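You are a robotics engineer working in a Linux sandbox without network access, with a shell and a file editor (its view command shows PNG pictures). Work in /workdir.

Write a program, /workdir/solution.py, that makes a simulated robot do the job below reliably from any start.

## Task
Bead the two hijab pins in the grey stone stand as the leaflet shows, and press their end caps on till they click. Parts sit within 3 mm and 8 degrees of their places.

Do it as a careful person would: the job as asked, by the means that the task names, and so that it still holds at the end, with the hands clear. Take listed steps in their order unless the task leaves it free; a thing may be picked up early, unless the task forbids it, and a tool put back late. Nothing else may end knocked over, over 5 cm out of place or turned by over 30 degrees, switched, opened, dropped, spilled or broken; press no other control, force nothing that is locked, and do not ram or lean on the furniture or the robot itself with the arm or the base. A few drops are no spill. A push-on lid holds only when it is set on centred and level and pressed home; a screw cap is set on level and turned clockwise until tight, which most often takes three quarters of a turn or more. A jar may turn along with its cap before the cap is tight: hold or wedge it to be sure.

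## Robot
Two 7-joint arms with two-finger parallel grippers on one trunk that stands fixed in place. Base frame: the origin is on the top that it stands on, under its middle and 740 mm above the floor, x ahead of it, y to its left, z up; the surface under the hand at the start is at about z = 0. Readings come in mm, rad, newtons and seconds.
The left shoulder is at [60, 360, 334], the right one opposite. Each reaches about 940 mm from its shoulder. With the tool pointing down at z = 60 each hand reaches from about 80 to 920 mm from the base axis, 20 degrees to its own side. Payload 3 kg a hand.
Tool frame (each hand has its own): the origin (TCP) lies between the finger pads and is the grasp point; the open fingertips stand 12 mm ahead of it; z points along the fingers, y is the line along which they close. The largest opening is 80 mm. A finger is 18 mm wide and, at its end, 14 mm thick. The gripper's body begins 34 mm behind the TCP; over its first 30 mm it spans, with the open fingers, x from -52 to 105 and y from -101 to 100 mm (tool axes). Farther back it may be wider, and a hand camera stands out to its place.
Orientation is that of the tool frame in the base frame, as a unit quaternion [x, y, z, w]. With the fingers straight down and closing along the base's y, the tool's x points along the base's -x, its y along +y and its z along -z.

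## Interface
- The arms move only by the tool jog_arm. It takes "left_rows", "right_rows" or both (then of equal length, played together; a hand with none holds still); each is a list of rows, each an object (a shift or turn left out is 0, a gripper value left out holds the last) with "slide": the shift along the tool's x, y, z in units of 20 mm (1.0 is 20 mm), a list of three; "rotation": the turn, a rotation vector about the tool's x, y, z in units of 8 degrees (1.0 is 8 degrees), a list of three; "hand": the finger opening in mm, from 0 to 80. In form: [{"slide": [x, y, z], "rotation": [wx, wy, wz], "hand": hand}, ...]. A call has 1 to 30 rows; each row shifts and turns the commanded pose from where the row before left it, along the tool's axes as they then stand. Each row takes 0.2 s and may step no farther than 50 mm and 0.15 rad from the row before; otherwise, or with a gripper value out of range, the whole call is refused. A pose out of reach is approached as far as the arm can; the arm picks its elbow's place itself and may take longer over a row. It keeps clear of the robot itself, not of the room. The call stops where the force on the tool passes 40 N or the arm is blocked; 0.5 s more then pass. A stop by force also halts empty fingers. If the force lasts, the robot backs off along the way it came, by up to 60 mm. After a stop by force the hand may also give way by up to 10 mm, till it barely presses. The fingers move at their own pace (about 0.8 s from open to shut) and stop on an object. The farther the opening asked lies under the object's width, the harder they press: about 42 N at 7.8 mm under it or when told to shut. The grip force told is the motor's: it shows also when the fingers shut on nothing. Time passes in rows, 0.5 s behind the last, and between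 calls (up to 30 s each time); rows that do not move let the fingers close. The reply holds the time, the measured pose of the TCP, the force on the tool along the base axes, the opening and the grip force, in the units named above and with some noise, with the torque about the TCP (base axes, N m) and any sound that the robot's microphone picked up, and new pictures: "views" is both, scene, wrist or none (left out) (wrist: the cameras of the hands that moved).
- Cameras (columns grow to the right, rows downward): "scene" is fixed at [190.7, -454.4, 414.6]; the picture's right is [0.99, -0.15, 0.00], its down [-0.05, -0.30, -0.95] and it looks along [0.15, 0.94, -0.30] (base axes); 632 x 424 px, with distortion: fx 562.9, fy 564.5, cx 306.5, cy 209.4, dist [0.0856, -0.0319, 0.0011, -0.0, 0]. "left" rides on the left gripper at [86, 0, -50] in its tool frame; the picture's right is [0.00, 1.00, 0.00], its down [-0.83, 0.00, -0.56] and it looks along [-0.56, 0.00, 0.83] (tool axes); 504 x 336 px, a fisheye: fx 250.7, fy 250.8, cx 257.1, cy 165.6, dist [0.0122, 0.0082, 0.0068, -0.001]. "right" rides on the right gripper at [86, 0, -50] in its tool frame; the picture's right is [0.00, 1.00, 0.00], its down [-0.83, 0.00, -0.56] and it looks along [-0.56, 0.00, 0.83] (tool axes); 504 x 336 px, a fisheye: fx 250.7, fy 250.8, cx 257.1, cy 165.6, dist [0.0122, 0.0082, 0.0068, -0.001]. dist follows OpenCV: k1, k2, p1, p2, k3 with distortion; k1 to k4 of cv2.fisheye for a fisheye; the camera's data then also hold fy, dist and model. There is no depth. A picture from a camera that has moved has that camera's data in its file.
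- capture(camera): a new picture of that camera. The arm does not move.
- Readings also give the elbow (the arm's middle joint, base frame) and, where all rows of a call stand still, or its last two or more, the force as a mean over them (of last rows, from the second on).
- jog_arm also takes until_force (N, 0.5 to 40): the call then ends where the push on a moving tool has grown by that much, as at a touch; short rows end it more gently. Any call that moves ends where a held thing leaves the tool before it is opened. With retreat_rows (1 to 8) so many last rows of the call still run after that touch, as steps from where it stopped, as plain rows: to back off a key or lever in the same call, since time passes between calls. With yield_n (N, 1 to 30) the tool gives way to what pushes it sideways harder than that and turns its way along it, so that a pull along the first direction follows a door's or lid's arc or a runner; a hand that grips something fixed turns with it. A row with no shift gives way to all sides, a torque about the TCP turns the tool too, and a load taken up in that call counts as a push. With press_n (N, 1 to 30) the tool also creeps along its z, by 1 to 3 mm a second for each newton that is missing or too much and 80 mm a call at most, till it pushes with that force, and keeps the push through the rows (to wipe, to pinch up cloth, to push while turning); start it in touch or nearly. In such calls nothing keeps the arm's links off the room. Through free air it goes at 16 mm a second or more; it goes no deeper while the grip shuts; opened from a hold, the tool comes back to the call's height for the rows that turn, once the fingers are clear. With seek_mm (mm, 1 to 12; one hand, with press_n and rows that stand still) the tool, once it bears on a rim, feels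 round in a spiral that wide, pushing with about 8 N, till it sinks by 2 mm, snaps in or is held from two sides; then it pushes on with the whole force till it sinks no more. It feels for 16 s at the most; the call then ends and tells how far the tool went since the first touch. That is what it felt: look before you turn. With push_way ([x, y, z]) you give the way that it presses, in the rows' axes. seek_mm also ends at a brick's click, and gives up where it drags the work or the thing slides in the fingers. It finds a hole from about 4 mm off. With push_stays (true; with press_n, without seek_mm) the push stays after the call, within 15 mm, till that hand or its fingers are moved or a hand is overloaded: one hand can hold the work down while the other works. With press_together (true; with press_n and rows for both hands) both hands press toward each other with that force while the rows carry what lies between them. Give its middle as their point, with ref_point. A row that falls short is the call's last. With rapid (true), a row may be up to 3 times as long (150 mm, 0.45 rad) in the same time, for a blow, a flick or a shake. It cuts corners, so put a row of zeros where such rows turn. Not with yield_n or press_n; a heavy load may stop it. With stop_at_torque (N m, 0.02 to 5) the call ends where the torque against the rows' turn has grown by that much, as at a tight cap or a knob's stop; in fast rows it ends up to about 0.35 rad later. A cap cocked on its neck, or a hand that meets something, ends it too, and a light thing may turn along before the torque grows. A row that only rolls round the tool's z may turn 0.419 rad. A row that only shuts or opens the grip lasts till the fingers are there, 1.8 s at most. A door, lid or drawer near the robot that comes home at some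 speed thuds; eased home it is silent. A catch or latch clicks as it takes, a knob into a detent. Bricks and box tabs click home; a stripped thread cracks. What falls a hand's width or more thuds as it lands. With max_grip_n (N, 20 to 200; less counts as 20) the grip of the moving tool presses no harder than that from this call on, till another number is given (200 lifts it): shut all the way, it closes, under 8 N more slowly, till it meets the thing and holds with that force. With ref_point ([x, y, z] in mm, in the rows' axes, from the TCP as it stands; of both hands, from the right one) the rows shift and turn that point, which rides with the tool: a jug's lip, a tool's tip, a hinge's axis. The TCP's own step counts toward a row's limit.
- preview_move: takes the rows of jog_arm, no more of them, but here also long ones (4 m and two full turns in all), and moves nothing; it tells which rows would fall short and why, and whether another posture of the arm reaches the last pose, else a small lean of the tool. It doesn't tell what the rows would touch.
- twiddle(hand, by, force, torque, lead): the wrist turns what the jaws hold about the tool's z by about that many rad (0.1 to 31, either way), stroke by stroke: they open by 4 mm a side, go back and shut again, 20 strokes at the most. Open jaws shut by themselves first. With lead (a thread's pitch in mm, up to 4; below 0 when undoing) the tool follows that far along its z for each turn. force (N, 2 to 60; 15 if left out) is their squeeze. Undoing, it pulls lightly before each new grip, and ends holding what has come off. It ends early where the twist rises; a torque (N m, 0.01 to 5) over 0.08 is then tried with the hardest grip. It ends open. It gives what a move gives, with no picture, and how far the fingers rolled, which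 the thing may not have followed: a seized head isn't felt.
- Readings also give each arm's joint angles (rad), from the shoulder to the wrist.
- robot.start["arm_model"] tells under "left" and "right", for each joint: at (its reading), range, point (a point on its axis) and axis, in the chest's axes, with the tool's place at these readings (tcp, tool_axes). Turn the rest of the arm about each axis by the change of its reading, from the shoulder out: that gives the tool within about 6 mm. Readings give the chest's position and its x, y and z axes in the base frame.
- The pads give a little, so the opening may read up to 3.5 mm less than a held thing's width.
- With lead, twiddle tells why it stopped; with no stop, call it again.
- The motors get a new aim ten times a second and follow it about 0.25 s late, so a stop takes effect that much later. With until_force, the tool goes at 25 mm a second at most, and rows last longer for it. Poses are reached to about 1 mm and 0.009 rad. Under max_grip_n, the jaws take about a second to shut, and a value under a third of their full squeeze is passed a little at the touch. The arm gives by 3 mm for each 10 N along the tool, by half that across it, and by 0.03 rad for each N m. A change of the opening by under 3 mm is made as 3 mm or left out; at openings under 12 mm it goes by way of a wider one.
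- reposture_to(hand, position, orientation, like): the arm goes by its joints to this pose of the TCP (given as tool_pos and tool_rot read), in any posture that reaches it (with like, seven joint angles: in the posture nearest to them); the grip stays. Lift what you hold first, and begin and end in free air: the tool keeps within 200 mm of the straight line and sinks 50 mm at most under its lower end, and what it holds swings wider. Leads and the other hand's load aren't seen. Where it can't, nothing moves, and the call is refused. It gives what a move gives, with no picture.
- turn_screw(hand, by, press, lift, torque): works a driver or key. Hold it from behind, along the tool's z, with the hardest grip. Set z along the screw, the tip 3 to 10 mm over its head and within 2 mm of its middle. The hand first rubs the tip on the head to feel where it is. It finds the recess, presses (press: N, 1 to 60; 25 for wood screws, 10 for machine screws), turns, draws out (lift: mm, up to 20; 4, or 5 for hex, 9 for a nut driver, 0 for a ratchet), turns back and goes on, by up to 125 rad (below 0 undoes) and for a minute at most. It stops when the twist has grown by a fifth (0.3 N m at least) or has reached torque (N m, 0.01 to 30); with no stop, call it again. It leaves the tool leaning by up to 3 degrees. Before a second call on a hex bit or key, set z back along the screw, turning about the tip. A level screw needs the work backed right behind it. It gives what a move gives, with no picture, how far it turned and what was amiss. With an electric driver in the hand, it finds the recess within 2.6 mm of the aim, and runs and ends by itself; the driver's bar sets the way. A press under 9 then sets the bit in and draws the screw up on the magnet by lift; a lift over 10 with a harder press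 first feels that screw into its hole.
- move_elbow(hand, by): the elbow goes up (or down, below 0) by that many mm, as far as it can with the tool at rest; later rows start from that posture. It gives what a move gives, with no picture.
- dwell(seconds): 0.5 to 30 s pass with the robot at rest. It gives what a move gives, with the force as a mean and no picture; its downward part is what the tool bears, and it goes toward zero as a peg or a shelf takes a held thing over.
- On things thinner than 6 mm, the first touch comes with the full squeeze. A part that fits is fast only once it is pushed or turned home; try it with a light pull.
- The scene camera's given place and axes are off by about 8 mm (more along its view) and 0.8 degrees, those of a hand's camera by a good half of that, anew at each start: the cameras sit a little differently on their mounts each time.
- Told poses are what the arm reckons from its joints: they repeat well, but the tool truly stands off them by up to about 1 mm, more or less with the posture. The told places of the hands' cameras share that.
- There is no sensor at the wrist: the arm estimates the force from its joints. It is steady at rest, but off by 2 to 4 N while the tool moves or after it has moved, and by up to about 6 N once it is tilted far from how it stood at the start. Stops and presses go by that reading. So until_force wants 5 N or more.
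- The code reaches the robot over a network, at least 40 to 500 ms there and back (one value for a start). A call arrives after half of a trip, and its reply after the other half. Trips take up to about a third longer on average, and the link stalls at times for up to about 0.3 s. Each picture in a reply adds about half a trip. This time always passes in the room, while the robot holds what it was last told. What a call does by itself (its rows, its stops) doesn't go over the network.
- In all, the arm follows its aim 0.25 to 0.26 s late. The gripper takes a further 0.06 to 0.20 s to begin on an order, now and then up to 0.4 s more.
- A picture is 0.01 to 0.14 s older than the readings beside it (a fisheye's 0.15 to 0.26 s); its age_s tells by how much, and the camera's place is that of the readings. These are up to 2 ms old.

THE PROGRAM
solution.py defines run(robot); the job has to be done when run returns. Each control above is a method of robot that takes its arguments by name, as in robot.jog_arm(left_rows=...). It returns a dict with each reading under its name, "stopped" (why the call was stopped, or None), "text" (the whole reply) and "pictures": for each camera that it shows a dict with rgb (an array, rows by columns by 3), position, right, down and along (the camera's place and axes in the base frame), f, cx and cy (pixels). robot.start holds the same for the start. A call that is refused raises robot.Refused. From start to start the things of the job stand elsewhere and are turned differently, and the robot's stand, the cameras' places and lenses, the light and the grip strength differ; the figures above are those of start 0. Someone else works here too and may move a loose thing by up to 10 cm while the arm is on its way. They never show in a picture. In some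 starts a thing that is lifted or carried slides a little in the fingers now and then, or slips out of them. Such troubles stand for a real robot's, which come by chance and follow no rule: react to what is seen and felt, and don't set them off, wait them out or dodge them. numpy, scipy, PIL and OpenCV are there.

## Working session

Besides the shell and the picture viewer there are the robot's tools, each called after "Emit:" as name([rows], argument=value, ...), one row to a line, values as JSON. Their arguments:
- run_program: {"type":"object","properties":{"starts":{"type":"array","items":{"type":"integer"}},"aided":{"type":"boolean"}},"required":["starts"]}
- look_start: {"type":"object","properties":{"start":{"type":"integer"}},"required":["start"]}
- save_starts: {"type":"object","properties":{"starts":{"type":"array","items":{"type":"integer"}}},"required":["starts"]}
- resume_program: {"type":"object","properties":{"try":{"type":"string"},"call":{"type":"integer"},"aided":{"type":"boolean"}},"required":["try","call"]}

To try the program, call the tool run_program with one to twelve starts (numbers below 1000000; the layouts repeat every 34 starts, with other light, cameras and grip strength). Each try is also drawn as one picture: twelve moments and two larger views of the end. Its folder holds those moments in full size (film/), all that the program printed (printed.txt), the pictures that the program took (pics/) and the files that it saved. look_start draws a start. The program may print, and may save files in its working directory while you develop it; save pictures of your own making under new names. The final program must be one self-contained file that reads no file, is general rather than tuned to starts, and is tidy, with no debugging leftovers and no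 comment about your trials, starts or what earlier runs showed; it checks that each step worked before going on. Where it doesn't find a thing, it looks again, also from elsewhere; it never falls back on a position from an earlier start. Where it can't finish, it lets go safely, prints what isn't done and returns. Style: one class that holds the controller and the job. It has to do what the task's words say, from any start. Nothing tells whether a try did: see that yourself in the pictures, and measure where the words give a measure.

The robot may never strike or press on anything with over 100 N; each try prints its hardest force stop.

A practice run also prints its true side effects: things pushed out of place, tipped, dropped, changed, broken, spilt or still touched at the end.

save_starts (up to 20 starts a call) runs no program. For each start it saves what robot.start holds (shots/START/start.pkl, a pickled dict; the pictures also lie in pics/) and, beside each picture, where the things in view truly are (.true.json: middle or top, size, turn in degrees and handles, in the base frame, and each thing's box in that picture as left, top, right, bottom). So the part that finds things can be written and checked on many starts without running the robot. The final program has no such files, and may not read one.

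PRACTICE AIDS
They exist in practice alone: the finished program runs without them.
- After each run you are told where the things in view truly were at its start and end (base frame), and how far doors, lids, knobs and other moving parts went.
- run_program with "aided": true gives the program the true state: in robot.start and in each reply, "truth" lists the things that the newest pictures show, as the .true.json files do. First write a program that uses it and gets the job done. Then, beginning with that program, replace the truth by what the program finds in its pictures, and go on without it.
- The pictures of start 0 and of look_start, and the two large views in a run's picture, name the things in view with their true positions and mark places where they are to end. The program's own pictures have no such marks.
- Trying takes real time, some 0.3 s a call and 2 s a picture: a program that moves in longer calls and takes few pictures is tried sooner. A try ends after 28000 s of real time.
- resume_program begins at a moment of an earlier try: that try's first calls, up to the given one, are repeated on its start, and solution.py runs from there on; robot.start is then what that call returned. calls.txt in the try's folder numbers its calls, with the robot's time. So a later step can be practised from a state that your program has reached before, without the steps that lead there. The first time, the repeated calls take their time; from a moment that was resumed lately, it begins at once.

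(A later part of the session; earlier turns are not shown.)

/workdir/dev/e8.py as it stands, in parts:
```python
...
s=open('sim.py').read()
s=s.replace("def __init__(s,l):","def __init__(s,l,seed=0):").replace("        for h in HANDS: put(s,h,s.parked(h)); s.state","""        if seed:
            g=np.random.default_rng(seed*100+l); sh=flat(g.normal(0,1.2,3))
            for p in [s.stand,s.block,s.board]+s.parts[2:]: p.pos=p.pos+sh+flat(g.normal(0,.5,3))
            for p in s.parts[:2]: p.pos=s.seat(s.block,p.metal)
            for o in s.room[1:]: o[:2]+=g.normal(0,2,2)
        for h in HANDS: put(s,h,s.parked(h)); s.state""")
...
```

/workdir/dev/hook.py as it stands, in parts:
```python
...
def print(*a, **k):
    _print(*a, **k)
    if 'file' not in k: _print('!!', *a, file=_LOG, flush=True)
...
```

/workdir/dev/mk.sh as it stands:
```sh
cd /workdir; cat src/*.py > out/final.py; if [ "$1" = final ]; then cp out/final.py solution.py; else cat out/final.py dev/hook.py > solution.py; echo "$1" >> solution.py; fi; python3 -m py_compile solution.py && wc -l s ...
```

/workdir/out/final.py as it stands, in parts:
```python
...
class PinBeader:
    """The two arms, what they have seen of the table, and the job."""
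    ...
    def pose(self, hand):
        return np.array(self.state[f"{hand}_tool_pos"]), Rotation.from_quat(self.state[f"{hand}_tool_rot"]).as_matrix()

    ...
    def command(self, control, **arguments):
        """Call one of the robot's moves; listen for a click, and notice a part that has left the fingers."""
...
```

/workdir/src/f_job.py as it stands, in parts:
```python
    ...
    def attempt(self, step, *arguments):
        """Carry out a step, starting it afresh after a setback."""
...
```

```bash
cd /workdir; cat src/e_know.py
```

```text
    # ------------------------------------------------------------------ knowing where things are

    def overview(self):
        """Pictures of the whole table from both hands, from new places each time."""
        turn_no, views = self.surveys % 5, []
        self.surveys += 1
        for hand, lookouts in LOOKOUTS.items():
            for pos, heading in lookouts:
                pos = np.array(pos) + (-45 * (turn_no % 2), 25 * (turn_no % 3), 15 * (turn_no // 2))
                headings = heading + np.arange(-20, 21, 10) - 25 * turn_no
                if plan := self.approach(hand, pos, 30, 0 * UP, 1, headings=headings):
                    self.hover(plan)
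                    views.append(self.look(hand))
        return views

    def survey(self):
        """Look over the whole table and take stock."""
        views = self.overview()
        first = self.block is None
        if first:
            self.balance(views)
        hits = self.patches(views)
        if first:
            for reach in (13, 6):
                self.marks = [mark for mark in self.gather(hits, views, 7, reach) if len(mark.sightings) > 3]
                self.calibrate()
            self.marks = []
            self.find_room(views)
            self.board = self.find_box(BOARD, views)
        self.locate("stand", STAND, views)
        self.locate("block", BLOCK, views)
        self.identify(hits, views)
        self.calibrate()

    @staticmethod
    def nearest(views, point, count):
        return sorted(views, key=lambda view: np.linalg.norm(view.pos - point))[:count]

    def patches(self, views):
        return [hit for view in views for hit in self.discs(view, 7, 7, 1.6, True)]

    def locate(self, name, shape, views):
        """Find the stand or the block, or notice that it has been moved."""
        old, box = getattr(self, name), self.find_box(shape, views)
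        if old is not None and (box is None or box.score < 0.75 * old.score or np.linalg.norm(box.pos - old.pos) < 3):
            return
        if box is None:
            raise Setback(f"the {name} is not in sight")
        if old is not None:
            box.yaw += np.pi * (np.cos(box.yaw - old.yaw) < 0)
            box.aside = old.aside
        setattr(self, name, box)
        self.shift_box(name, 0 * UP)

    def shift_box(self, name, shift):
        """Note that the stand or the block is shifted, and its pins and what is on them with it."""
        box = getattr(self, name)
        box.pos, box.aside = box.pos + shift, box.aside + shift
        for part in self.parts:
            if part.box == name:
                part.pos = self.seat(box, part.metal) + (0 if part.kind == "pin" else part.pos[2] - box.size[2]) * UP

    def note_rings(self, box, views):
        """Add a box's rings, as these views show them, to the marks that calibrate the cameras."""
        for metal in PIN_TIP:
            centre = self.seat(box, metal)
            if metal not in box.marks:
                box.marks[metal] = SimpleNamespace(pos=centre, height=box.size[2], doubt=0.3, blur=0.3, sightings=[])
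                self.marks.append(box.marks[metal])
            for view in views:
                if self.sees(view, centre + 12 * self.fan(UP, 4), 400).all():
                    found, score = self.search(lambda p: self.rim(view, p, box.ring), centre, (5, 5, 0))
                    if score > 0.33:
                        box.marks[metal].sightings.append(self.sighting(view, found))

    def tune(self, hand):
        """Before a hand's first fine work, calibrate its camera close up on the boxes' rings."""
        if hand in self.tuned:
            return
        for box in (self.stand, self.block):
            self.note_rings(box, self.look_at(box.pos + box.size[2] * UP, 175, [hand], 2))
        self.calibrate()
        self.tuned.add(hand)

    def unlikeness(self, part, look):
        expected = np.array(LOOKS[part.colour])
        hue = 0.07 + 0.13 * np.hypot(*expected[1:3])
        return (((look - expected) / (0.25, hue, hue, 0.11)) ** 2).sum()

    def identify(self, hits, views):
        """Match the patches seen on the table to the loose beads and caps."""
        bases = [solid(flat(shoulder), (0, 0, 99), radius=78) for shoulder in SHOULDER.values()]
        solids = np.r_[self.obstacles([part for part in self.parts if part.kind != "pin"])[1:], bases]
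        found = []
        for mark in self.gather(hits, views, 7, 6):
            if self.clearance(np.r_[mark.pos[:2], 14, 0][None], solids) < 4:
                continue
            near = self.nearest([view for view, _ in mark.sightings], mark.pos, 4)
            fits = {kind: self.search(lambda p: sum(self.part_score(v, kind, p, UP + 0 * p) for v in near) / len(near),
                                      mark.pos, (3, 3, 4), 5, 96) for kind in HEIGHT}
            pos, score = max(fits.values(), key=lambda fit: fit[1])
            found.append(SimpleNamespace(fits=fits, pos=pos, score=score, views=near, look=self.colour(near, pos, 4.6)))
        found = [a for a in found if not any(b.score > a.score and np.linalg.norm(a.pos - b.pos) < 11 for b in found)]
        loose = [p for p in self.parts if p.kind != "pin" and not p.done and not (self.held and self.held.part is p)]
        cost = np.full((len(loose), len(found) + len(loose)), 14.0)
        for i, part in enumerate(loose):
            known = part.pos is not None
            for j, patch in enumerate(found):
                owners = [p for p in loose if p.pos is not None and np.linalg.norm(patch.pos - p.pos) < 8]
                cost[i, j] = self.unlikeness(part, patch.look) + 80 * max(0.36 - patch.score, 0)
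                if any(owner is part for owner in owners):
                    cost[i, j] = min(cost[i, j], 12) - 6
                else:
                    cost[i, j] += 3 * known + 6 * len(owners)
            if known and sum(self.sees(view, part.pos, 400) for view in views) < 2:
                cost[i, len(found):] = 1
        for i, j in zip(*linear_sum_assignment(cost)):
            part = loose[i]
            if j < len(found):
                pos = found[j].fits[part.kind][0]
                if part.pos is None or np.linalg.norm(pos - part.pos) > 5:
                    part.pos, part.axis, part.views = self.resting(part, pos, UP), UP, found[j].views
                    part.last_seen = part.pos
                    self.note_part(part, found[j].views)
            elif cost[i, j] > 1:
                part.pos = None

    def note_part(self, part, views):
        """Add a part that stands on the table or the board to the calibration marks."""
        mark = SimpleNamespace(pos=part.pos, height=part.pos[2], doubt=1.0, blur=0.5, sightings=[])
        for view in views:
            found, _ = self.search(lambda p: self.part_score(view, part.kind, p, UP + 0 * p), part.pos, (3, 3, 0), 5, 96)
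            mark.sightings.append(self.sighting(view, found))
        self.marks.append(mark)

    def beyond_board(self, point):
        """How far a point lies outside the bead board's outline."""
        if self.board is None:
            return np.inf
        return (abs((point - self.board.pos) @ turn("z", self.board.yaw))[:2] - np.array(self.board.size[:2]) / 2).max()

    def level(self, point):
        """The height on which a part at this point rests: the board's, unless there is room for it beside that."""
        return float(BOARD["size"][2] * (self.beyond_board(point) < 3.2))

    @staticmethod
    def underside(kind, axis):
        """How far a bead or cap reaches below its middle."""
        return (PROFILE[kind] @ (np.hypot(*axis[:2]), -axis[2])).max()

    def resting(self, part, pos, axis):
        """A measured place, with the height that the part must have there unless it is propped up."""
        lowest = self.underside(part.kind, axis)
        if 0.2 < abs(axis[2]) < 0.97:
            return flat(pos) + max(pos[2], lowest) * UP
        return flat(pos) + (self.level(pos) + lowest) * UP

    def fit_pose(self, kind, views, near, lean, reach):
        """The best fit of a bead or cap that leans by a given angle, whichever way."""
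        def axes(p):
            return turn("z", p[..., 3]) @ (np.sin(lean), 0, np.cos(lean))

        def score(p):
            return sum(self.part_score(view, kind, p[:, :3], axes(p), strict=True) for view in views) / len(views)

        best, clarity = self.search(score, np.r_[near, 0], (reach, reach, 2, np.pi), 10)
        return SimpleNamespace(pos=best[:3], axis=axes(best), clarity=clarity, lean=lean)

    def inspect(self, part, views):
        """Measure a loose bead or cap close up: upright, on its side or propped on the board. False if it has gone."""
        views = [view for view in views if self.sees(view, part.pos)] or views
        upright = self.fit_pose(part.kind, views, part.pos, 0, 6)
        fits = [upright, self.fit_pose(part.kind, views, upright.pos, np.pi / 2, 3)]
        if abs(self.beyond_board(upright.pos) - 3) < 7:
            fits.append(self.fit_pose(part.kind, views, upright.pos, 0.6, 3))
        believed = np.arccos(np.clip(part.axis[2], -1, 1))
        best = max(fits, key=lambda fit: fit.clarity + HANDICAP[part.kind] * fit.lean - 0.01 * abs(fit.lean - believed))
        if best.clarity < 0.17 or self.unlikeness(part, self.colour(views, best.pos, 4.6)) > 25:
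            return False
        part.pos, part.axis = self.resting(part, best.pos, best.axis), best.axis
        if best is upright:
            part.pos = self.search(lambda p: sum(self.part_score(view, part.kind, p, UP + 0 * p, strict=True)
                                                 for view in views), part.pos, (2, 2, 0))[0]
        part.last_seen = part.pos
        return True

    @staticmethod
    def lose(part, near):
        """Note that a part is not where it was thought to be."""
        part.last_seen, part.pos, part.box = flat(near), None, None

    def fit_pin(self, pin, views, collar, axis):
        """The best fit of a free pin, either way round, near a place for its collar and a direction."""
        def axes(p):
            return turn("z", p[..., 3]) @ turn("y", p[..., 4]) @ UP

        def score(p):
            sunk = np.maximum(45 * abs(np.cos(p[:, 4])) - p[:, 2], 0)
            feet = p[:, :3] - COLLAR_HEIGHT / 2 * axes(p)
            return np.mean([self.pin_score(view, pin, feet, axes(p)) for view in views], 0) - 0.05 * sunk

        best = np.r_[collar, np.arctan2(axis[1], axis[0]), np.arccos(axis[2])]
        for span in ((5, 5, 7, 0.1, 0.15), (1.5, 1.5, 3, 0.03, 0.06)):
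            fits = [self.search(score, best + (0, 0, 0, 0, flip), span) for flip in (0, np.pi)]
            best, clarity = max(fits, key=lambda fit: fit[1])
        return SimpleNamespace(collar=best[:3], axis=axes(best), clarity=clarity)

    def pin_guesses(self, pin, views):
        """Where a pin seems to lie level, or to lean with one end on the table; the likeliest place first."""
        hits = [hit for view in views for hit in self.discs(view, 20, 6, 1.4, False)]
        starts = []
        for mark in (mark for z in range(6, 62, 5) for mark in self.gather(hits, views, z, 5)):
            near = self.nearest([view for view in views if self.sees(view, mark.pos)], mark.pos, 3)
            if near and self.clearance(np.r_[mark.pos, 0][None], self.room) > 0:
                ways = np.concatenate([unit(np.c_[40 * circle(120), np.full(120, z)]) for z in (0, mark.height - 3)])
                ridges = [self.ridges(view, pin, mark.pos + 0 * ways, ways, np.r_[-40:-7:4, 8:41:4]) for view in near]
                score = np.tanh(np.nan_to_num(ridges) / 0.1).mean(0).reshape(len(ways), 2, -1).mean(2).min(1)
                starts.append((score.max(), near, mark.pos, ways[score.argmax()]))
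        fits = [self.fit_pin(pin, *start[1:]) for start in sorted(starts, key=lambda start: -start[0])[:12]]
        fits.sort(key=lambda fit: -fit.clarity)
        return [fit for k, fit in enumerate(fits)
                if fit.clarity > 0.35 and all(np.linalg.norm(fit.collar - other.collar) > 15 for other in fits[:k])]

    def inspect_pin(self, pin, guess, hands):
        """Measure a lying pin close up; False if it is not there."""
        views = self.look_at(guess.collar, 185, hands, 3)
        if not views or (fit := self.fit_pin(pin, views, guess.collar, guess.axis)).clarity < 0.5:
            return False
        levels = np.array([self.level(fit.collar), STAND["size"][2], BLOCK["size"][2]]) + PROFILE["collar"][:, 0].max()
        over = fit.collar[2] - min(levels, key=lambda z: abs(z - fit.collar[2]))
        if abs(fit.axis[2]) < 0.16 and over < 5:
            fit.collar, fit.axis = fit.collar - over * UP, unit(flat(fit.axis))
        pin.pos, pin.axis = fit.collar - COLLAR_HEIGHT / 2 * fit.axis, fit.axis
        return True

    def hunt_pin(self, pin):
        """Find a pin again: in one of its rings, lying round where it was last seen, or anywhere on the table."""
        hands = self.hands_by_nearness(pin.last_seen)
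        for name in ("block", "stand"):
            pin.pos, pin.axis, pin.box = self.seat(getattr(self, name), pin.metal), UP, name
            if np.linalg.norm(flat(pin.pos) - pin.last_seen) < 40 or self.surveys > 1:
                if self.is_there(pin, self.look_at(pin.pos, 190, hands, 3)):
                    return
        self.lose(pin, pin.last_seen)
        for wide in (False, True, True):
            views = self.overview() if wide else self.look_at(pin.last_seen, 290, hands, 4)
            if any(self.inspect_pin(pin, guess, hands) for guess in self.pin_guesses(pin, views)[:3]):
                return
        raise Setback(f"the {pin.name} is not to be found")

    def hunt(self, part):
        """Find a bead or cap again: round where it was last seen, then all over the table."""
        if part.last_seen is not None:
            views = self.look_at(flat(part.last_seen), 290, self.hands_by_nearness(part.last_seen), 3)
            self.identify(self.patches(views), views)
        for _ in range(2):
            if part.pos is None:
                self.survey()
        if part.pos is None:
            raise Setback(f"the {part.name} is not to be found")

    def measure_seat(self, name, metal, plan, views):
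        """A pin's ring on the stand or the block, as these views show it; a box that has gone is sought again."""
        box = getattr(self, name)
        pos, yaw, score = self.fit_box(box, views, 4)
        if score < 0.5 * box.score:
            self.barred.append(plan)
            self.survey()
            raise Setback(f"the {name} did not show where it was")
        return self.seat(SimpleNamespace(**{**vars(box), "pos": pos, "yaw": yaw}), metal)

    def tip_score(self, pin, views, seat):
        """How clearly the upper end of a pin shows that stands in a seat."""
        depths, angles = np.linspace(PIN_RADIUS, 25, 6), np.radians([-60, -30, 0, 30, 60])[:, None]

        def score(view, tips):
            sight = unit(tips - self.camera(view)[0])
            side = unit(np.cross(sight, UP))[:, None]
            over = np.cross(side, sight[:, None]) * np.cos(angles) + side * np.sin(angles)
            normals = np.concatenate([side.repeat(6, 1), -side.repeat(6, 1), over], 1)
            axis = tips[:, None] - np.r_[depths, depths, [PIN_RADIUS] * 5][:, None] * UP
            return self.edges(view, axis + PIN_RADIUS * normals, normals).mean(1)

        return self.search(lambda p: np.mean([score(view, p) for view in views], 0),
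                           seat + PIN_TIP[pin.colour] * UP, (1.5, 1.5, 0))[1]

    def shows(self, part, views):
        """Whether a pin fills its seat, or its topmost thing looks more like a given part than like the one before."""
        if part.kind == "pin":
            ring = getattr(self, part.box).ring
            seat, _ = self.search(lambda p: sum(self.rim(v, p, ring) for v in views), part.pos, (3, 3, 0), 5, 96)
            filled = self.colour(views, seat, 2)[0] - self.colour(views, seat, 8.5)[0] > -0.8
            return filled and self.tip_score(part, views, seat) > 0.25
        before = [p for p in self.parts if p.done and p.metal == part.metal][-1]
        pos, _ = self.search(lambda p: sum(self.part_score(v, part.kind, p, UP + 0 * p, strict=True) for v in views),
                             part.pos, (2, 2, 0), 5, 96)
        look = self.colour(views, pos, 4.6)
        return self.unlikeness(part, look) < self.unlikeness(before, look)

    def is_there(self, part, views):
        """Whether at least half of some views show a part in its place."""
        return 2 * sum(self.shows(part, [view]) for view in views) >= max(len(views), 1)

    def in_hand(self, views):
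        """Where the held bead or cap is in the tool's frame: between where it was taken and where it shows."""
        held = self.held
        pos, rot = self.pose(held.hand)
        across = np.array([unit(flat(rot[:, 0])), rot[:, 1]])

        def score(offsets):
            centres = pos + rot @ held.pos + offsets @ across
            return sum(self.part_score(view, held.part.kind, centres + view.pos - views[-1].pos,
                                       rot @ held.axis + 0 * centres, rot[:, 1], True) for view in views)

        return held.pos + 0.6 * np.clip(self.search(score, np.zeros(2), (5, 1.5))[0], -5, 5) @ across @ rot
```

```bash
cd /workdir; cat src/d_move.py; cat dev/sum.py
```

```text
    def load(self, hand):
        """Spheres of the hand as it is now, with what it carries."""
        tool = self.gripper(self.gap(hand))
        if self.held is None or self.held.hand != hand:
            return tool
        reach = np.linspace(PIN_POINT - PIN_SLIDE, 50, 11) if self.held.part.kind == "pin" else np.zeros(1)
        return np.r_[tool, np.c_[self.held.pos + np.outer(reach, self.held.axis), np.full(len(reach), 8)]]

    def route(self, hand, goal):
        """Postures that lead clear of everything to a goal, joined by straight lines in joint space."""
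        tool, other = self.load(hand), self.joints(HANDS[hand == "left"])
        solids = self.obstacles([self.held.part] if self.held else [])
        solids[:, 16] = 1
        ends = np.array([self.joints(hand), goal])
        given = self.arm_clearance(hand, ends, tool, solids, other) - 1.5

        def advance(a, b):
            """How far the arm gets on the way from a to b; near the ends it needs no more room than it has there."""
            q = np.linspace(a, b, int(abs(b - a).max() / 0.025) + 2)
            needed = np.minimum(margin, (given + margin * cdist(q, ends)).min(1))
            clear = self.arm_clearance(hand, q, tool, solids, other) >= needed
            return b if clear.all() else q[max(clear.argmin() - 3, 0)]

        rng = np.random.default_rng(len(self.barred))
        escapes = np.array([self.follow(hand, q, shift)[k] for q in ends
                            for shift in (*ESCAPES, -150 * self.forward(hand, q)[1][:, 2]) for k in (4, -1)])
        anchors = np.r_[ends, [self.parked(hand)]]
        for margin, count in ((16, 60), (7, 400)):
            scattered = (rng.dirichlet((0.7, 0.7, 0.7), (count, 7)) * anchors.T).sum(2) + rng.normal(0, 0.35, (count, 7))
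            path = self.connect(ends, np.clip(np.r_[escapes, scattered], LOW + 0.05, HIGH - 0.05), advance)
            if path:
                return path
        raise Setback(f"no clear way for the {hand} arm")

    @staticmethod
    def connect(ends, targets, advance):
        """Grow branches from both ends toward targets until two meet; returns the chain without its detours."""
        trees = [[[end]] for end in ends]

        def grow(tree, target):
            branch = min(tree, key=lambda branch: np.linalg.norm(branch[-1] - target))
            reached = advance(branch[-1], target)
            if reached is target or abs(reached - branch[-1]).max() > 0.05:
                branch = branch + [reached]
                tree.append(branch)
            return branch

        for target, side in product([ends[0], *targets], (0, 1)):
            branch = grow(trees[side], target)
            meeting = grow(trees[1 - side], branch[-1])
            if meeting[-1] is branch[-1]:
                chain = (branch + meeting[-2::-1])[::-1 if side else 1]
                path = [chain.pop(0)]
                while chain:
                    last = next((k for k in range(len(chain) - 1, 0, -1) if advance(path[-1], chain[k]) is chain[k]), 0)
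                    path.append(chain[last])
                    del chain[:last + 1]
                return path
        return None

    # ------------------------------------------------------------------ moving

    def joints(self, hand):
        return np.array(self.state[f"{hand}_joint angles"])

    def pose(self, hand):
        return np.array(self.state[f"{hand}_tool_pos"]), Rotation.from_quat(self.state[f"{hand}_tool_rot"]).as_matrix()

    def gap(self, hand):
        return self.state[f"{hand}_finger_gap"]

    def command(self, control, **arguments):
        """Call one of the robot's moves; listen for a click, and notice a part that has left the fingers."""
        try:
            self.state = getattr(self.robot, control)(**arguments)
        except self.robot.Refused as refusal:
            raise Refusal(f"a move was refused: {refusal}")
        self.clicked |= "snap" in self.state["text"] or "click" in self.state["text"]
        held = self.held
        if held and (self.gap(held.hand) < held.gap / 2 or "left the tool" in (self.state["stopped"] or "")):
            self.held = None
            self.lose(held.part, self.pose(held.hand)[0])
            raise Setback(f"the {held.part.name} slipped from the fingers")

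    def travel(self, hand, goal):
        """Take an arm to a posture, with the other arm out of the way."""
        other = HANDS[hand == "left"]
        rest = self.parked(other)
        if np.linalg.norm(self.forward(other, rest)[0] - self.pose(other)[0]) > 30:
            self.swing(other, rest)
        self.swing(hand, goal)

    def swing(self, hand, goal):
        """Follow a route by the joints."""
        path = self.route(hand, goal)
        for start, end in zip(path, path[1:]):
            stops = np.linspace(start, end, int(abs(end - start).max() / 1.1) + 2)
            for a, b in zip(stops, stops[1:]):
                pos, rot, _ = self.forward(hand, b)
                try:
                    self.command("reposture_to", hand=hand, position=pos.tolist(), like=b.tolist(),
                                 orientation=Rotation.from_matrix(rot).as_quat().tolist())
                except Refusal:
                    self.feel_along(hand, a, b)
                meant, reached = (np.concatenate(self.body(hand, q, PALM)[2:]) for q in (b, self.joints(hand)))
                if self.state["stopped"] or abs(reached - meant).max() > 35:
                    raise Setback(f"the {hand} arm did not get through")

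    def feel_along(self, hand, start, end):
        """Jog along a stretch that the robot will not take by the joints, for as long as each step is clear."""
        for q in np.linspace(start, end, int(abs(end - start).max() / 0.15) + 2)[1:]:
            (here, now), (pos, rot, _) = self.pose(hand), self.forward(hand, q)
            clear = self.can_shift(hand, pos - here, Rotation.from_matrix(rot @ now.T).as_rotvec())
            if not clear or abs(self.joints(hand) - q).max() > 0.45 or self.jog(hand, pos, rot, touch=15, slack=12):
                return

    def jog(self, hand, pos, rot, step=30.0, touch=None, slack=5):
        """Move in a straight line. With touch (N) it may end early, and tells whether it did."""
        for _ in range(2):
            here, now = self.pose(hand)
            twist = Rotation.from_matrix(now.T @ rot).as_rotvec()
            count = int(min(max(np.linalg.norm(pos - here) / step, np.linalg.norm(twist) / 0.1), 29)) + 1
            turned = Rotation.from_rotvec(np.outer(np.arange(count) / count, twist)).as_matrix()
            rows = [{"slide": ((pos - here) @ now @ part / count / 20).tolist(),
                     "rotation": (np.degrees(twist) / count / 8).tolist()} for part in turned]
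            self.command("jog_arm", **{f"{hand}_rows": rows}, **({"until_force": touch} if touch else {}))
            if self.state["stopped"]:
                if touch:
                    return True
                break
            if np.linalg.norm(self.pose(hand)[0] - pos) <= slack:
                return False
        raise Setback(f"the {hand} hand fell short of its aim")

    def settle(self, hand, pos, rot, within):
        """Creep onto a pose until the joints' friction leaves no more than a given error."""
        for _ in range(6):
            if np.linalg.norm(self.pose(hand)[0] - pos) <= within:
                break
            self.jog(hand, pos, rot)

    def can_shift(self, hand, shift, twist=0 * UP):
        """Whether a jog from the present pose keeps clear of everything and within the joints' limits."""
        path = self.follow(hand, self.joints(hand), shift, twist)
        room = self.arm_clearance(hand, path, self.load(hand), self.obstacles([self.held.part] if self.held else []),
                                  self.joints(HANDS[hand == "left"]))
        return self.within_limits(path[1:]) and room.min() > min(room[0] - 1, 3)

    def fingers(self, hand, gap):
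        if gap == 0 or abs(self.gap(hand) - gap) > 2:
            self.command("jog_arm", **{f"{hand}_rows": [{"hand": float(gap)}]})

    def hover(self, plan):
        """Go to the top of a planned approach."""
        try:
            if self.held is None:
                self.fingers(plan.hand, OPEN)
            self.travel(plan.hand, plan.above)
        except Setback:
            self.barred.append(plan)
            raise

    def two_looks(self, plan):
        """Pictures from a little to either side, drawn back so that the fingers do not hide what is below."""
        hand = plan.hand
        pos, rot = self.pose(hand)
        back = -np.interp(plan.tilt, (-25, 45, 65), (0, 24, 62)) * plan.way[2] ** 4 * unit(flat(rot[:, 0]))
        views = []
        for side in (rot[:, 1], -rot[:, 1]):
            for shift in (back + 22 * side, back + 10 * side, back + 16 * side + 20 * UP, back, 10 * side, 0 * UP):
                if self.can_shift(hand, pos + shift - self.pose(hand)[0]):
                    self.jog(hand, pos + shift, rot, slack=50)
                    break
            views.append(self.look(hand))
        return views

    def hands_by_nearness(self, point):
        return sorted(HANDS, key=lambda hand: np.linalg.norm(self.pose(hand)[0] - point))

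    def look_at(self, point, distance, hands, count):
        """Pictures of a point from a few different sides."""
        hold = CAMERA_POS + distance * CAMERA_AXIS
        for hand in hands:
            views, headings = [], np.arange(0, 360, 15)
            for tilt in (30, 15, 40, 25, 5):
                plan = self.approach(hand, point, tilt, hold, 5, headings=headings)
                if plan and len(views) < count:
                    self.hover(plan)
                    views.append(self.look(hand))
                    headings = headings[abs((headings - plan.heading + 180) % 360 - 180) > 35]
            if views:
                return views
        return []

import sys,glob,re
for d in sorted(glob.glob('/workdir/runs/%s_*'%sys.argv[1])):
    L=open(d+'/log.txt').read().split('\n'); out=[]; n=None; cur=''
    for l in L:
        m=re.match(r'\[\d+ \d+s\] > (seat_pin|fit_part) <(\w+) (\w)',l)
        if m: cur=m[2][:3]+m[3]; out.append(' '+cur)
        elif '> lower_onto' in l: m=re.search(r'<(\w) t(-?\d+)',l); out.append(f':{m[1]}{m[2]}'); n=0
        elif n is not None and re.search(r'g [\d.]+ 5 stopped',l): out.append('x')
        elif '> relay' in l: out.append('R')
        elif '> hunt' in l: out.append('H')
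        elif l.startswith('!! Setback'): out.append('!'); n=None
        elif '> press_cap' in l: n=None
        elif 'REFUSED' in l: out.append('f')
        if 'snap' in l: out.append('S'+re.search(r', ([-\d.]+)\] g',l)[1].split('.')[0])
        if re.search(r'g [\d.]+ 8',l): n=None
        if 'thud' in l: out.append('T')
        if 'leant' in l or 'blocked' in l or 'passed its limit' in l: out.append('#')
    print(d.split('/')[-1],''.join(out))
```

```bash
cd /workdir; cat > dev/dropone.py <<'E'
_rng=np.random.default_rng()
_todo={}
def _drop(s):
    h=s.held.hand; _todo.pop(s.held.part.colour)
    print('TEST DROP',s.held.part.name,s.pose(h)[0].round(),file=_LOG)
    s.robot.jog_arm(**{f'{h}_rows':[{'hand':24.0}]}); s.command('jog_arm',**{f'{h}_rows':[{'hand':0.0}]})
_cmd=PinBeader.command
def _c(s,control,**k):
    _cmd(s,control,**k)
    if s.held and s.held.part.kind=='pin' and s.held.part.colour in _todo and 'hand' not in str(k.get('left_rows',''))+str(k.get('right_rows','')):
        _todo[s.held.part.colour]-=1
        if _todo[s.held.part.colour]<0: _drop(s)
PinBeader.command=_c
def _work(s):
    _todo.update(gold=_rng.integers(0,5),silver=_rng.integers(0,5))
    s.attempt(s.survey)
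    for pin in s.parts[:2]: s.attempt(s.seat_pin,pin)
PinBeader.work=_work
E
sh dev/mk.sh "$(cat dev/dropone.py)"
```

```text
1859 solution.py
```

Emit:
run_program(starts=[170,171,172,173], aided=true)

```text
start 170: the program ran to its end; ended at 508 s after 323 calls; force stops 0; side effects: none; picture: runs/033_start170/film.png
truly, at the start (base frame, mm): pin stand middle [347.0, 565.0, 26.0], turned -4.0 degrees; hijab pin middle [233.0, 190.0, 55.0], turned -65.0 degrees; bead middle [541.0, 291.0, 5.0], turned 4.0 degrees; bead middle [546.0, 408.0, 5.0], turned -148.0 degrees; bead middle [399.0, 415.0, 10.0], turned -40.0 degrees; bead middle [561.0, 345.0, 5.0], turned -157.0 degrees; hijab pin middle [276.0, 210.0, 50.0], turned -65.0 degrees; bead middle [545.0, 480.0, 5.0], turned -164.0 degrees; bead middle [484.0, 326.0, 10.0], turned 94.0 degrees; bead middle [359.0, 336.0, 8.0], turned -108.0 degrees; end cap middle [193.0, 514.0, 7.0], turned 74.0 degrees; end cap middle [307.0, 371.0, 7.0], turned 167.0 degrees; rolled hijab middle [437.0, 50.0, 46.0], turned -115.0 degrees; rolled hijab middle [437.0, -30.0, 46.0], turned 44.0 degrees; rolled hijab middle [357.0, 50.0, 46.0], turned 178.0 degrees; long divider middle [544.0, -95.0, 35.0], turned -90.0 degrees
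truly, at the end (base frame, mm): pin stand middle [347.0, 565.0, 26.0], turned -4.0 degrees; hijab pin middle [319.0, 567.0, 57.0], turned 30.0 degrees; bead middle [541.0, 291.0, 5.0], turned 4.0 degrees; bead middle [546.0, 408.0, 5.0], turned -148.0 degrees; bead middle [399.0, 415.0, 10.0], turned -40.0 degrees; bead middle [561.0, 345.0, 5.0], turned -157.0 degrees; hijab pin middle [375.0, 563.0, 52.0], turned -76.0 degrees; bead middle [545.0, 480.0, 5.0], turned -164.0 degrees; bead middle [484.0, 326.0, 10.0], turned 94.0 degrees; bead middle [359.0, 336.0, 8.0], turned -108.0 degrees; end cap middle [193.0, 514.0, 7.0], turned 74.0 degrees; end cap middle [307.0, 371.0, 7.0], turned 167.0 degrees; bamboo organiser middle [336.0, -220.0, 32.0], turned -90.0 degrees; rolled hijab middle [357.0, -30.0, 46.0], turned -23.0 degrees; rolled hijab middle [277.0, -30.0, 46.0], turned -90.0 degrees; rolled hijab middle [437.0, -30.0, 46.0], turned 44.0 degrees
Setback: the stand is not in sight.
Setback: the stand is not in sight.
Setback: the gold pin slipped from the fingers.
Setback: the gold pin has to be taken another way.
Setback: the silver pin slipped from the fingers.
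Not done: green bead (gold pin), blue bead (silver pin), white bead (gold pin), pink bead (silver pin), red bead (gold pin), black bead (silver pin), white bead (gold pin), gold cap (gold pin), silver cap (silver pin)
cpu 78

start 171: the program ran to its end; ended at 479 s after 332 calls; force stops 0; side effects: none; picture: runs/033_start171/film.png
truly, at the start (base frame, mm): pin stand middle [269.0, 246.0, 26.0], turned -44.0 degrees; hijab pin middle [260.0, 94.0, 55.0], turned -106.0 degrees; bead middle [476.0, 132.0, 10.0], turned 148.0 degrees; bead middle [410.0, 36.0, 5.0], turned -61.0 degrees; bead middle [517.0, 171.0, 5.0], turned -90.0 degrees; bead middle [350.0, 354.0, 5.0], turned -161.0 degrees; hijab pin middle [306.0, 81.0, 50.0], turned -106.0 degrees; bead middle [387.0, 206.0, 10.0], turned 41.0 degrees; bead middle [475.0, 386.0, 5.0], turned -154.0 degrees; bead middle [467.0, 30.0, 5.0], turned -5.0 degrees; end cap middle [341.0, 436.0, 7.0], turned -93.0 degrees; end cap middle [400.0, 451.0, 7.0], turned 136.0 degrees; long divider middle [494.0, -195.0, 35.0], turned -90.0 degrees; leaflet middle [646.0, -320.0, 133.0], turned -90.0 degrees; long divider middle [459.0, -195.0, 35.0], turned -90.0 degrees; divider holder middle [477.0, -195.0, 9.0], turned -90.0 degrees
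truly, at the end (base frame, mm): pin stand middle [274.0, 250.0, 26.0], turned -38.0 degrees; hijab pin middle [252.0, 267.0, 57.0], turned 52.0 degrees; bead middle [476.0, 132.0, 10.0], turned 148.0 degrees; bead middle [410.0, 36.0, 5.0], turned -61.0 degrees; bead middle [517.0, 171.0, 5.0], turned -90.0 degrees; bead middle [350.0, 354.0, 5.0], turned -161.0 degrees; hijab pin middle [296.0, 233.0, 52.0], turned 167.0 degrees; bead middle [387.0, 206.0, 10.0], turned 41.0 degrees; bead middle [475.0, 386.0, 5.0], turned -154.0 degrees; bead middle [467.0, 30.0, 5.0], turned -5.0 degrees; end cap middle [341.0, 436.0, 7.0], turned -93.0 degrees; end cap middle [400.0, 451.0, 7.0], turned 136.0 degrees; rolled hijab middle [307.0, -130.0, 46.0], turned -23.0 degrees; rolled hijab middle [387.0, -130.0, 46.0], turned 44.0 degrees; rolled hijab middle [227.0, -130.0, 46.0], turned -90.0 degrees; rolled hijab middle [307.0, -50.0, 46.0], turned 178.0 degrees
Setback: the gold pin slipped from the fingers.
Setback: the fingers did not close rightly on the gold pin.
Setback: the fingers did not close rightly on the gold pin.
Setback: the gold pin has to be taken another way.
Setback: the block did not show where it was.
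Setback: the silver pin slipped from the fingers.
Not done: green bead (gold pin), blue bead (silver pin), white bead (gold pin), pink bead (silver pin), red bead (gold pin), black bead (silver pin), white bead (gold pin), gold cap (gold pin), silver cap (silver pin)
cpu 105

start 172: the program ran to its end; ended at 1624 s after 972 calls; force stops 0; side effects: none; picture: runs/033_start172/film.png
truly, at the start (base frame, mm): pin stand middle [238.0, 266.0, 26.0], turned -78.0 degrees; hijab pin middle [254.0, 131.0, 55.0], turned -65.0 degrees; bead middle [418.0, 401.0, 5.0], turned -48.0 degrees; bead middle [509.0, 310.0, 10.0], turned -152.0 degrees; bead middle [527.0, 382.0, 10.0], turned 157.0 degrees; bead middle [512.0, 484.0, 5.0], turned -56.0 degrees; hijab pin middle [298.0, 151.0, 50.0], turned -65.0 degrees; bead middle [312.0, 382.0, 5.0], turned 172.0 degrees; bead middle [388.0, 513.0, 5.0], turned -61.0 degrees; bead middle [392.0, 276.0, 5.0], turned -172.0 degrees; end cap middle [343.0, 341.0, 7.0], turned -74.0 degrees; end cap middle [330.0, 468.0, 7.0], turned -103.0 degrees; leaflet middle [677.0, 251.0, 133.0], turned -85.0 degrees; rolled hijab middle [437.0, 0.0, 46.0], turned -115.0 degrees; long divider middle [544.0, -145.0, 35.0], turned -90.0 degrees; rolled hijab middle [437.0, -80.0, 46.0], turned 44.0 degrees
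truly, at the end (base frame, mm): pin stand middle [296.0, 216.0, 26.0], turned -82.0 degrees; hijab pin middle [293.0, 243.0, 57.0], turned -143.0 degrees; bead middle [418.0, 401.0, 5.0], turned -48.0 degrees; bead middle [511.0, 310.0, 10.0], turned -151.0 degrees; bead middle [528.0, 382.0, 10.0], turned 158.0 degrees; bead middle [512.0, 484.0, 5.0], turned -56.0 degrees; hijab pin middle [300.0, 189.0, 52.0], turned 71.0 degrees; bead middle [312.0, 382.0, 5.0], turned 172.0 degrees; bead middle [388.0, 513.0, 5.0], turned -61.0 degrees; bead middle [424.0, 273.0, 5.0], turned -87.0 degrees; end cap middle [343.0, 341.0, 7.0], turned -74.0 degrees; end cap middle [330.0, 468.0, 7.0], turned -103.0 degrees; rolled hijab middle [357.0, -80.0, 46.0], turned -23.0 degrees; rolled hijab middle [277.0, -80.0, 46.0], turned -90.0 degrees; rolled hijab middle [437.0, -80.0, 46.0], turned 44.0 degrees; bamboo organiser middle [336.0, -270.0, 32.0], turned -90.0 degrees
Setback: the gold pin slipped from the fingers.
Setback: the gold pin has to be taken another way.
Setback: the gold pin slipped from the fingers.
Setback: the fingers did not close rightly on the gold pin.
Setback: the gold pin has to be taken another way.
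Setback: the stand did not show where it was.
Setback: the silver pin slipped from the fingers.
Setback: the fingers met something over the silver pin.
Setback: the fingers did not close rightly on the silver pin.
Setback: the fingers did not close rightly on the silver pin.
Setback: the fingers met something over the silver pin.
Setback: the fingers met something over the silver pin.
Setback: the fingers did not close rightly on the silver pin.
Setback: the fingers met something over the silver pin.
Setback: the fingers met something over the silver pin.
Setback: the fingers did not close rightly on the silver pin.
Setback: the silver pin has to be taken another way.
Not done: green bead (gold pin), blue bead (silver pin), white bead (gold pin), pink bead (silver pin), red bead (gold pin), black bead (silver pin), white bead (gold pin), gold cap (gold pin), silver cap (silver pin)
cpu 343

start 173: the program ran to its end; ended at 223 s after 168 calls; force stops 0; side effects: none; picture: runs/033_start173/film.png
truly, at the start (base frame, mm): pin stand middle [244.0, 347.0, 26.0], turned -27.0 degrees; hijab pin middle [249.0, 190.0, 55.0], turned -98.0 degrees; bead middle [278.0, 74.0, 5.0], turned 124.0 degrees; bead middle [448.0, 67.0, 5.0], turned 119.0 degrees; bead middle [462.0, 371.0, 10.0], turned 134.0 degrees; bead middle [510.0, 132.0, 5.0], turned -60.0 degrees; hijab pin middle [296.0, 184.0, 50.0], turned -98.0 degrees; bead middle [396.0, 204.0, 10.0], turned -85.0 degrees; bead middle [475.0, 267.0, 10.0], turned 112.0 degrees; bead middle [421.0, 434.0, 5.0], turned -173.0 degrees; end cap middle [279.0, 470.0, 7.0], turned 108.0 degrees; end cap middle [336.0, 463.0, 7.0], turned -66.0 degrees; bead board middle [439.0, 257.0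, 3.0], turned -77.0 degrees; rolled hijab middle [387.0, -50.0, 46.0], turned -115.0 degrees; wooden block middle [273.0, 187.0, 25.0], turned -8.0 degrees; leaflet middle [643.0, 276.0, 133.0], turned -89.0 degrees
truly, at the end (base frame, mm): pin stand middle [244.0, 347.0, 26.0], turned -27.0 degrees; hijab pin middle [219.0, 360.0, 57.0], turned 32.0 degrees; bead middle [278.0, 74.0, 5.0], turned 124.0 degrees; bead middle [448.0, 67.0, 5.0], turned 119.0 degrees; bead middle [462.0, 371.0, 10.0], turned 134.0 degrees; bead middle [510.0, 132.0, 5.0], turned -60.0 degrees; hijab pin middle [269.0, 335.0, 52.0], turned 176.0 degrees; bead middle [396.0, 204.0, 10.0], turned -85.0 degrees; bead middle [475.0, 267.0, 10.0], turned 112.0 degrees; bead middle [421.0, 434.0, 5.0], turned -173.0 degrees; end cap middle [279.0, 470.0, 7.0], turned 108.0 degrees; end cap middle [336.0, 463.0, 7.0], turned -66.0 degrees; rolled hijab middle [307.0, -130.0, 46.0], turned -23.0 degrees; rolled hijab middle [387.0, -130.0, 46.0], turned 44.0 degrees; rolled hijab middle [227.0, -130.0, 46.0], turned -90.0 degrees; rolled hijab middle [307.0, -50.0, 46.0], turned 178.0 degrees
Setback: the gold pin slipped from the fingers.
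Setback: the silver pin slipped from the fingers.
Not done: green bead (gold pin), blue bead (silver pin), white bead (gold pin), pink bead (silver pin), red bead (gold pin), black bead (silver pin), white bead (gold pin), gold cap (gold pin), silver cap (silver pin)
cpu 21
```

```bash
cd /workdir; grep -v '^    \.' runs/033_start170/log.txt | cut -c1-260 | head -70
```

```text
[0 0s] > survey
[0 0s] > hover <l t30 h185 c0.1 p[290 400 240] y0>
[5 6s] > hover <l t30 h195 c0.1 p[440 410 230] y0>
[8 10s] > hover <l t30 h185 c0.1 p[550 370 240] y0>
[11 14s] > hover <l t30 h170 c0.0 p[540 170 240] y0>
[14 17s] > hover <l t30 h155 c0.1 p[390 190 230] y0>
[17 21s] > hover <l t30 h130 c0.1 p[230 170 230] y0>
[20 24s] > hover <r t30 h215 c0.1 p[300  40 230] y0>
[25 32s] > hover <r t30 h245 c0.1 p[470  30 230] y0>
[28 35s] > hover <r t30 h180 c0.2 p[450 220 230] y0>
[32 40s] > hover <r t30 h245 c0.1 p[260 230 230] y0>
[35]   calibrate -> None [-0.3   4.17  1.89][-0.32  0.39  0.01] [ 0.41  0.83 -4.66][ 0.06 -0.01  0.54]
[35]   calibrate -> None [-0.31  3.42  1.86][-0.3   0.49 -0.03] [ 0.11  0.02 -3.36][-0.1  -0.04  0.31]
!! Setback: the stand is not in sight.
[35 43s] > survey
[35 43s] > hover <l t30 h190 c0.1 p[245 425 240] y0>
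[40 60s] > hover <l t30 h190 c0.1 p[395 435 230] y0>
[43 64s] > hover <l t30 h140 c0.1 p[505 395 240] y0>
[46 67s] > hover <l t30 h155 c0.1 p[495 195 240] y0>
[49 70s] > hover <l t30 h130 c0.1 p[345 215 230] y0>
[52 73s] > hover <l t30 h125 c0.1 p[185 195 230] y0>
[55 76s] > hover <r t30 h210 c0.1 p[255  65 230] y0>
[59 82s] > hover <r t30 h230 c0.1 p[425  55 230] y0>
[62 86s] > hover <r t30 h175 c0.2 p[405 245 230] y0>
[65 89s] > hover <r t30 h210 c0.1 p[215 255 230] y0>
[68]   calibrate -> None [-1.53  1.47 -0.67][ 0.24  0.45 -0.08] [ 0.05 -1.48 -5.06][ 0.06  0.15 -0.07]
[68]   calibrate -> None [-1.02  2.32 -0.06][ 0.15  0.44 -0.1 ] [ 0.43 -0.7  -2.95][ 0.18 -0.02  0.2 ]
!! Setback: the stand is not in sight.
[68 92s] > survey
[68 92s] > hover <l t30 h165 c0.1 p[290 450 255] y0>
[73 109s] > hover <l t30 h155 c0.1 p[440 460 245] y0>
[76 113s] > hover <l t30 h135 c0.1 p[550 420 255] y0>
[79 116s] > hover <l t30 h160 c0.1 p[540 220 255] y0>
[82 119s] > hover <l t30 h95 c0.2 p[390 240 245] y0>
[85 123s] > hover <l t30 h110 c0.1 p[230 220 245] y0>
[88 126s] > hover <r t30 h185 c0.2 p[300  90 245] y0>
[92 132s] > hover <r t30 h225 c0.1 p[470  80 245] y0>
[95 136s] > hover <r t30 h150 c0.2 p[450 270 245] y0>
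[99 140s] > hover <r t30 h185 c0.1 p[260 280 245] y0>
[102]   calibrate -> None [-3.59  2.15  2.89][ 0.22  0.22 -0.1 ] [-0.7  -0.39 -1.37][ 0.02 -0.1  -0.03]
[102]   calibrate -> None [-2.55  2.17  3.52][ 0.11  0.33 -0.03] [ 0.42 -0.59 -0.52][-0.06 -0.03  0.1 ]
[102]   calibrate -> None [-3.31  1.23  3.38][ 0.25  0.16 -0.09] [ 0.67 -0.79  1.39][-0.1  -0.14  0.08]
[102]   survey -> None <gold pin [233.2 189.8  50. ] > <silver pin [276.7 210.1  50. ] > <green bead [541.4 291.2   5. ] > <blue bead [544.7 480.6   5. ] > <white bead [546.1 408.3   5. ] > <pink bead [483.9 326.2  10. ] > <red bead [399.1 415.2  10. ] > <blac
[102 144s] > seat_pin <gold pin [233.2 189.8  50. ] >
[102 144s] > tune left
[102 144s] > hover <l t30 h135 c0.3 p[347. 565.  52.] y0>
[107 164s] > hover <l t15 h45 c2.1 p[347. 565.  52.] y0>
[112 172s] > hover <l t30 h135 c0.3 p[255. 200.  50.] y0>
[116 178s] > hover <l t15 h180 c0.6 p[255. 200.  50.] y0>
[119]   calibrate -> None [-2.66  1.66  3.29][ 0.18  0.24 -0.08] [ 0.71 -0.68  1.37][-0.1  -0.14  0.08]
[119 183s] > hover <l t45 h60 c2.1 p[233. 190.  88.] y0>
[127]   measure_seat block -> [233.33 189.36  50.  ]  TRUE [233.0, 190.0, 55.0] tilt 0
[127 192s] > grasp <gold pin [233.3 189.4  50. ] > <l t45 h60 c2.1 p[233. 190.  88.] y0> [233.33 189.36  88.  ]
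[133 200s] > plant_pin <gold pin [233.3 189.4  50. ] > stand
[133 200s] > hover <l t45 h130 c0.3 p[319. 566.  90.] y-0>
TEST DROP gold pin [229. 193. 369.]
!! Setback: the gold pin slipped from the fingers.
[136 205s] > seat_pin <gold pin None >
[136 205s] > hunt_pin <gold pin None >
[136 205s] > hover <l t30 h120 c0.1 p[233. 190.  50.] y0>
[140 210s] > hover <l t15 h165 c0.6 p[233. 190.  50.] y0>
[144 215s] > hover <l t40 h210 c0.3 p[233. 190.  50.] y0>
[148]   shows <gold pin [233.2 189.8  50. ] > -> False 
[148]   shows <gold pin [233.2 189.8  50. ] > -> False 
[148]   shows <gold pin [233.2 189.8  50. ] > -> False 
[148 220s] > hover <l t30 h135 c0.3 p[319. 566.  52.] y0>
[152 225s] > hover <l t25 h90 c1.3 p[319. 566.  52.] y0>
[156 231s] > hover <l t5 h255 c0.4 p[319. 566.  52.] y0>
[161]   shows <gold pin [319.  566.5  52. ] > -> False 
[161]   shows <gold pin [319.  566.5  52. ] > -> False 
```

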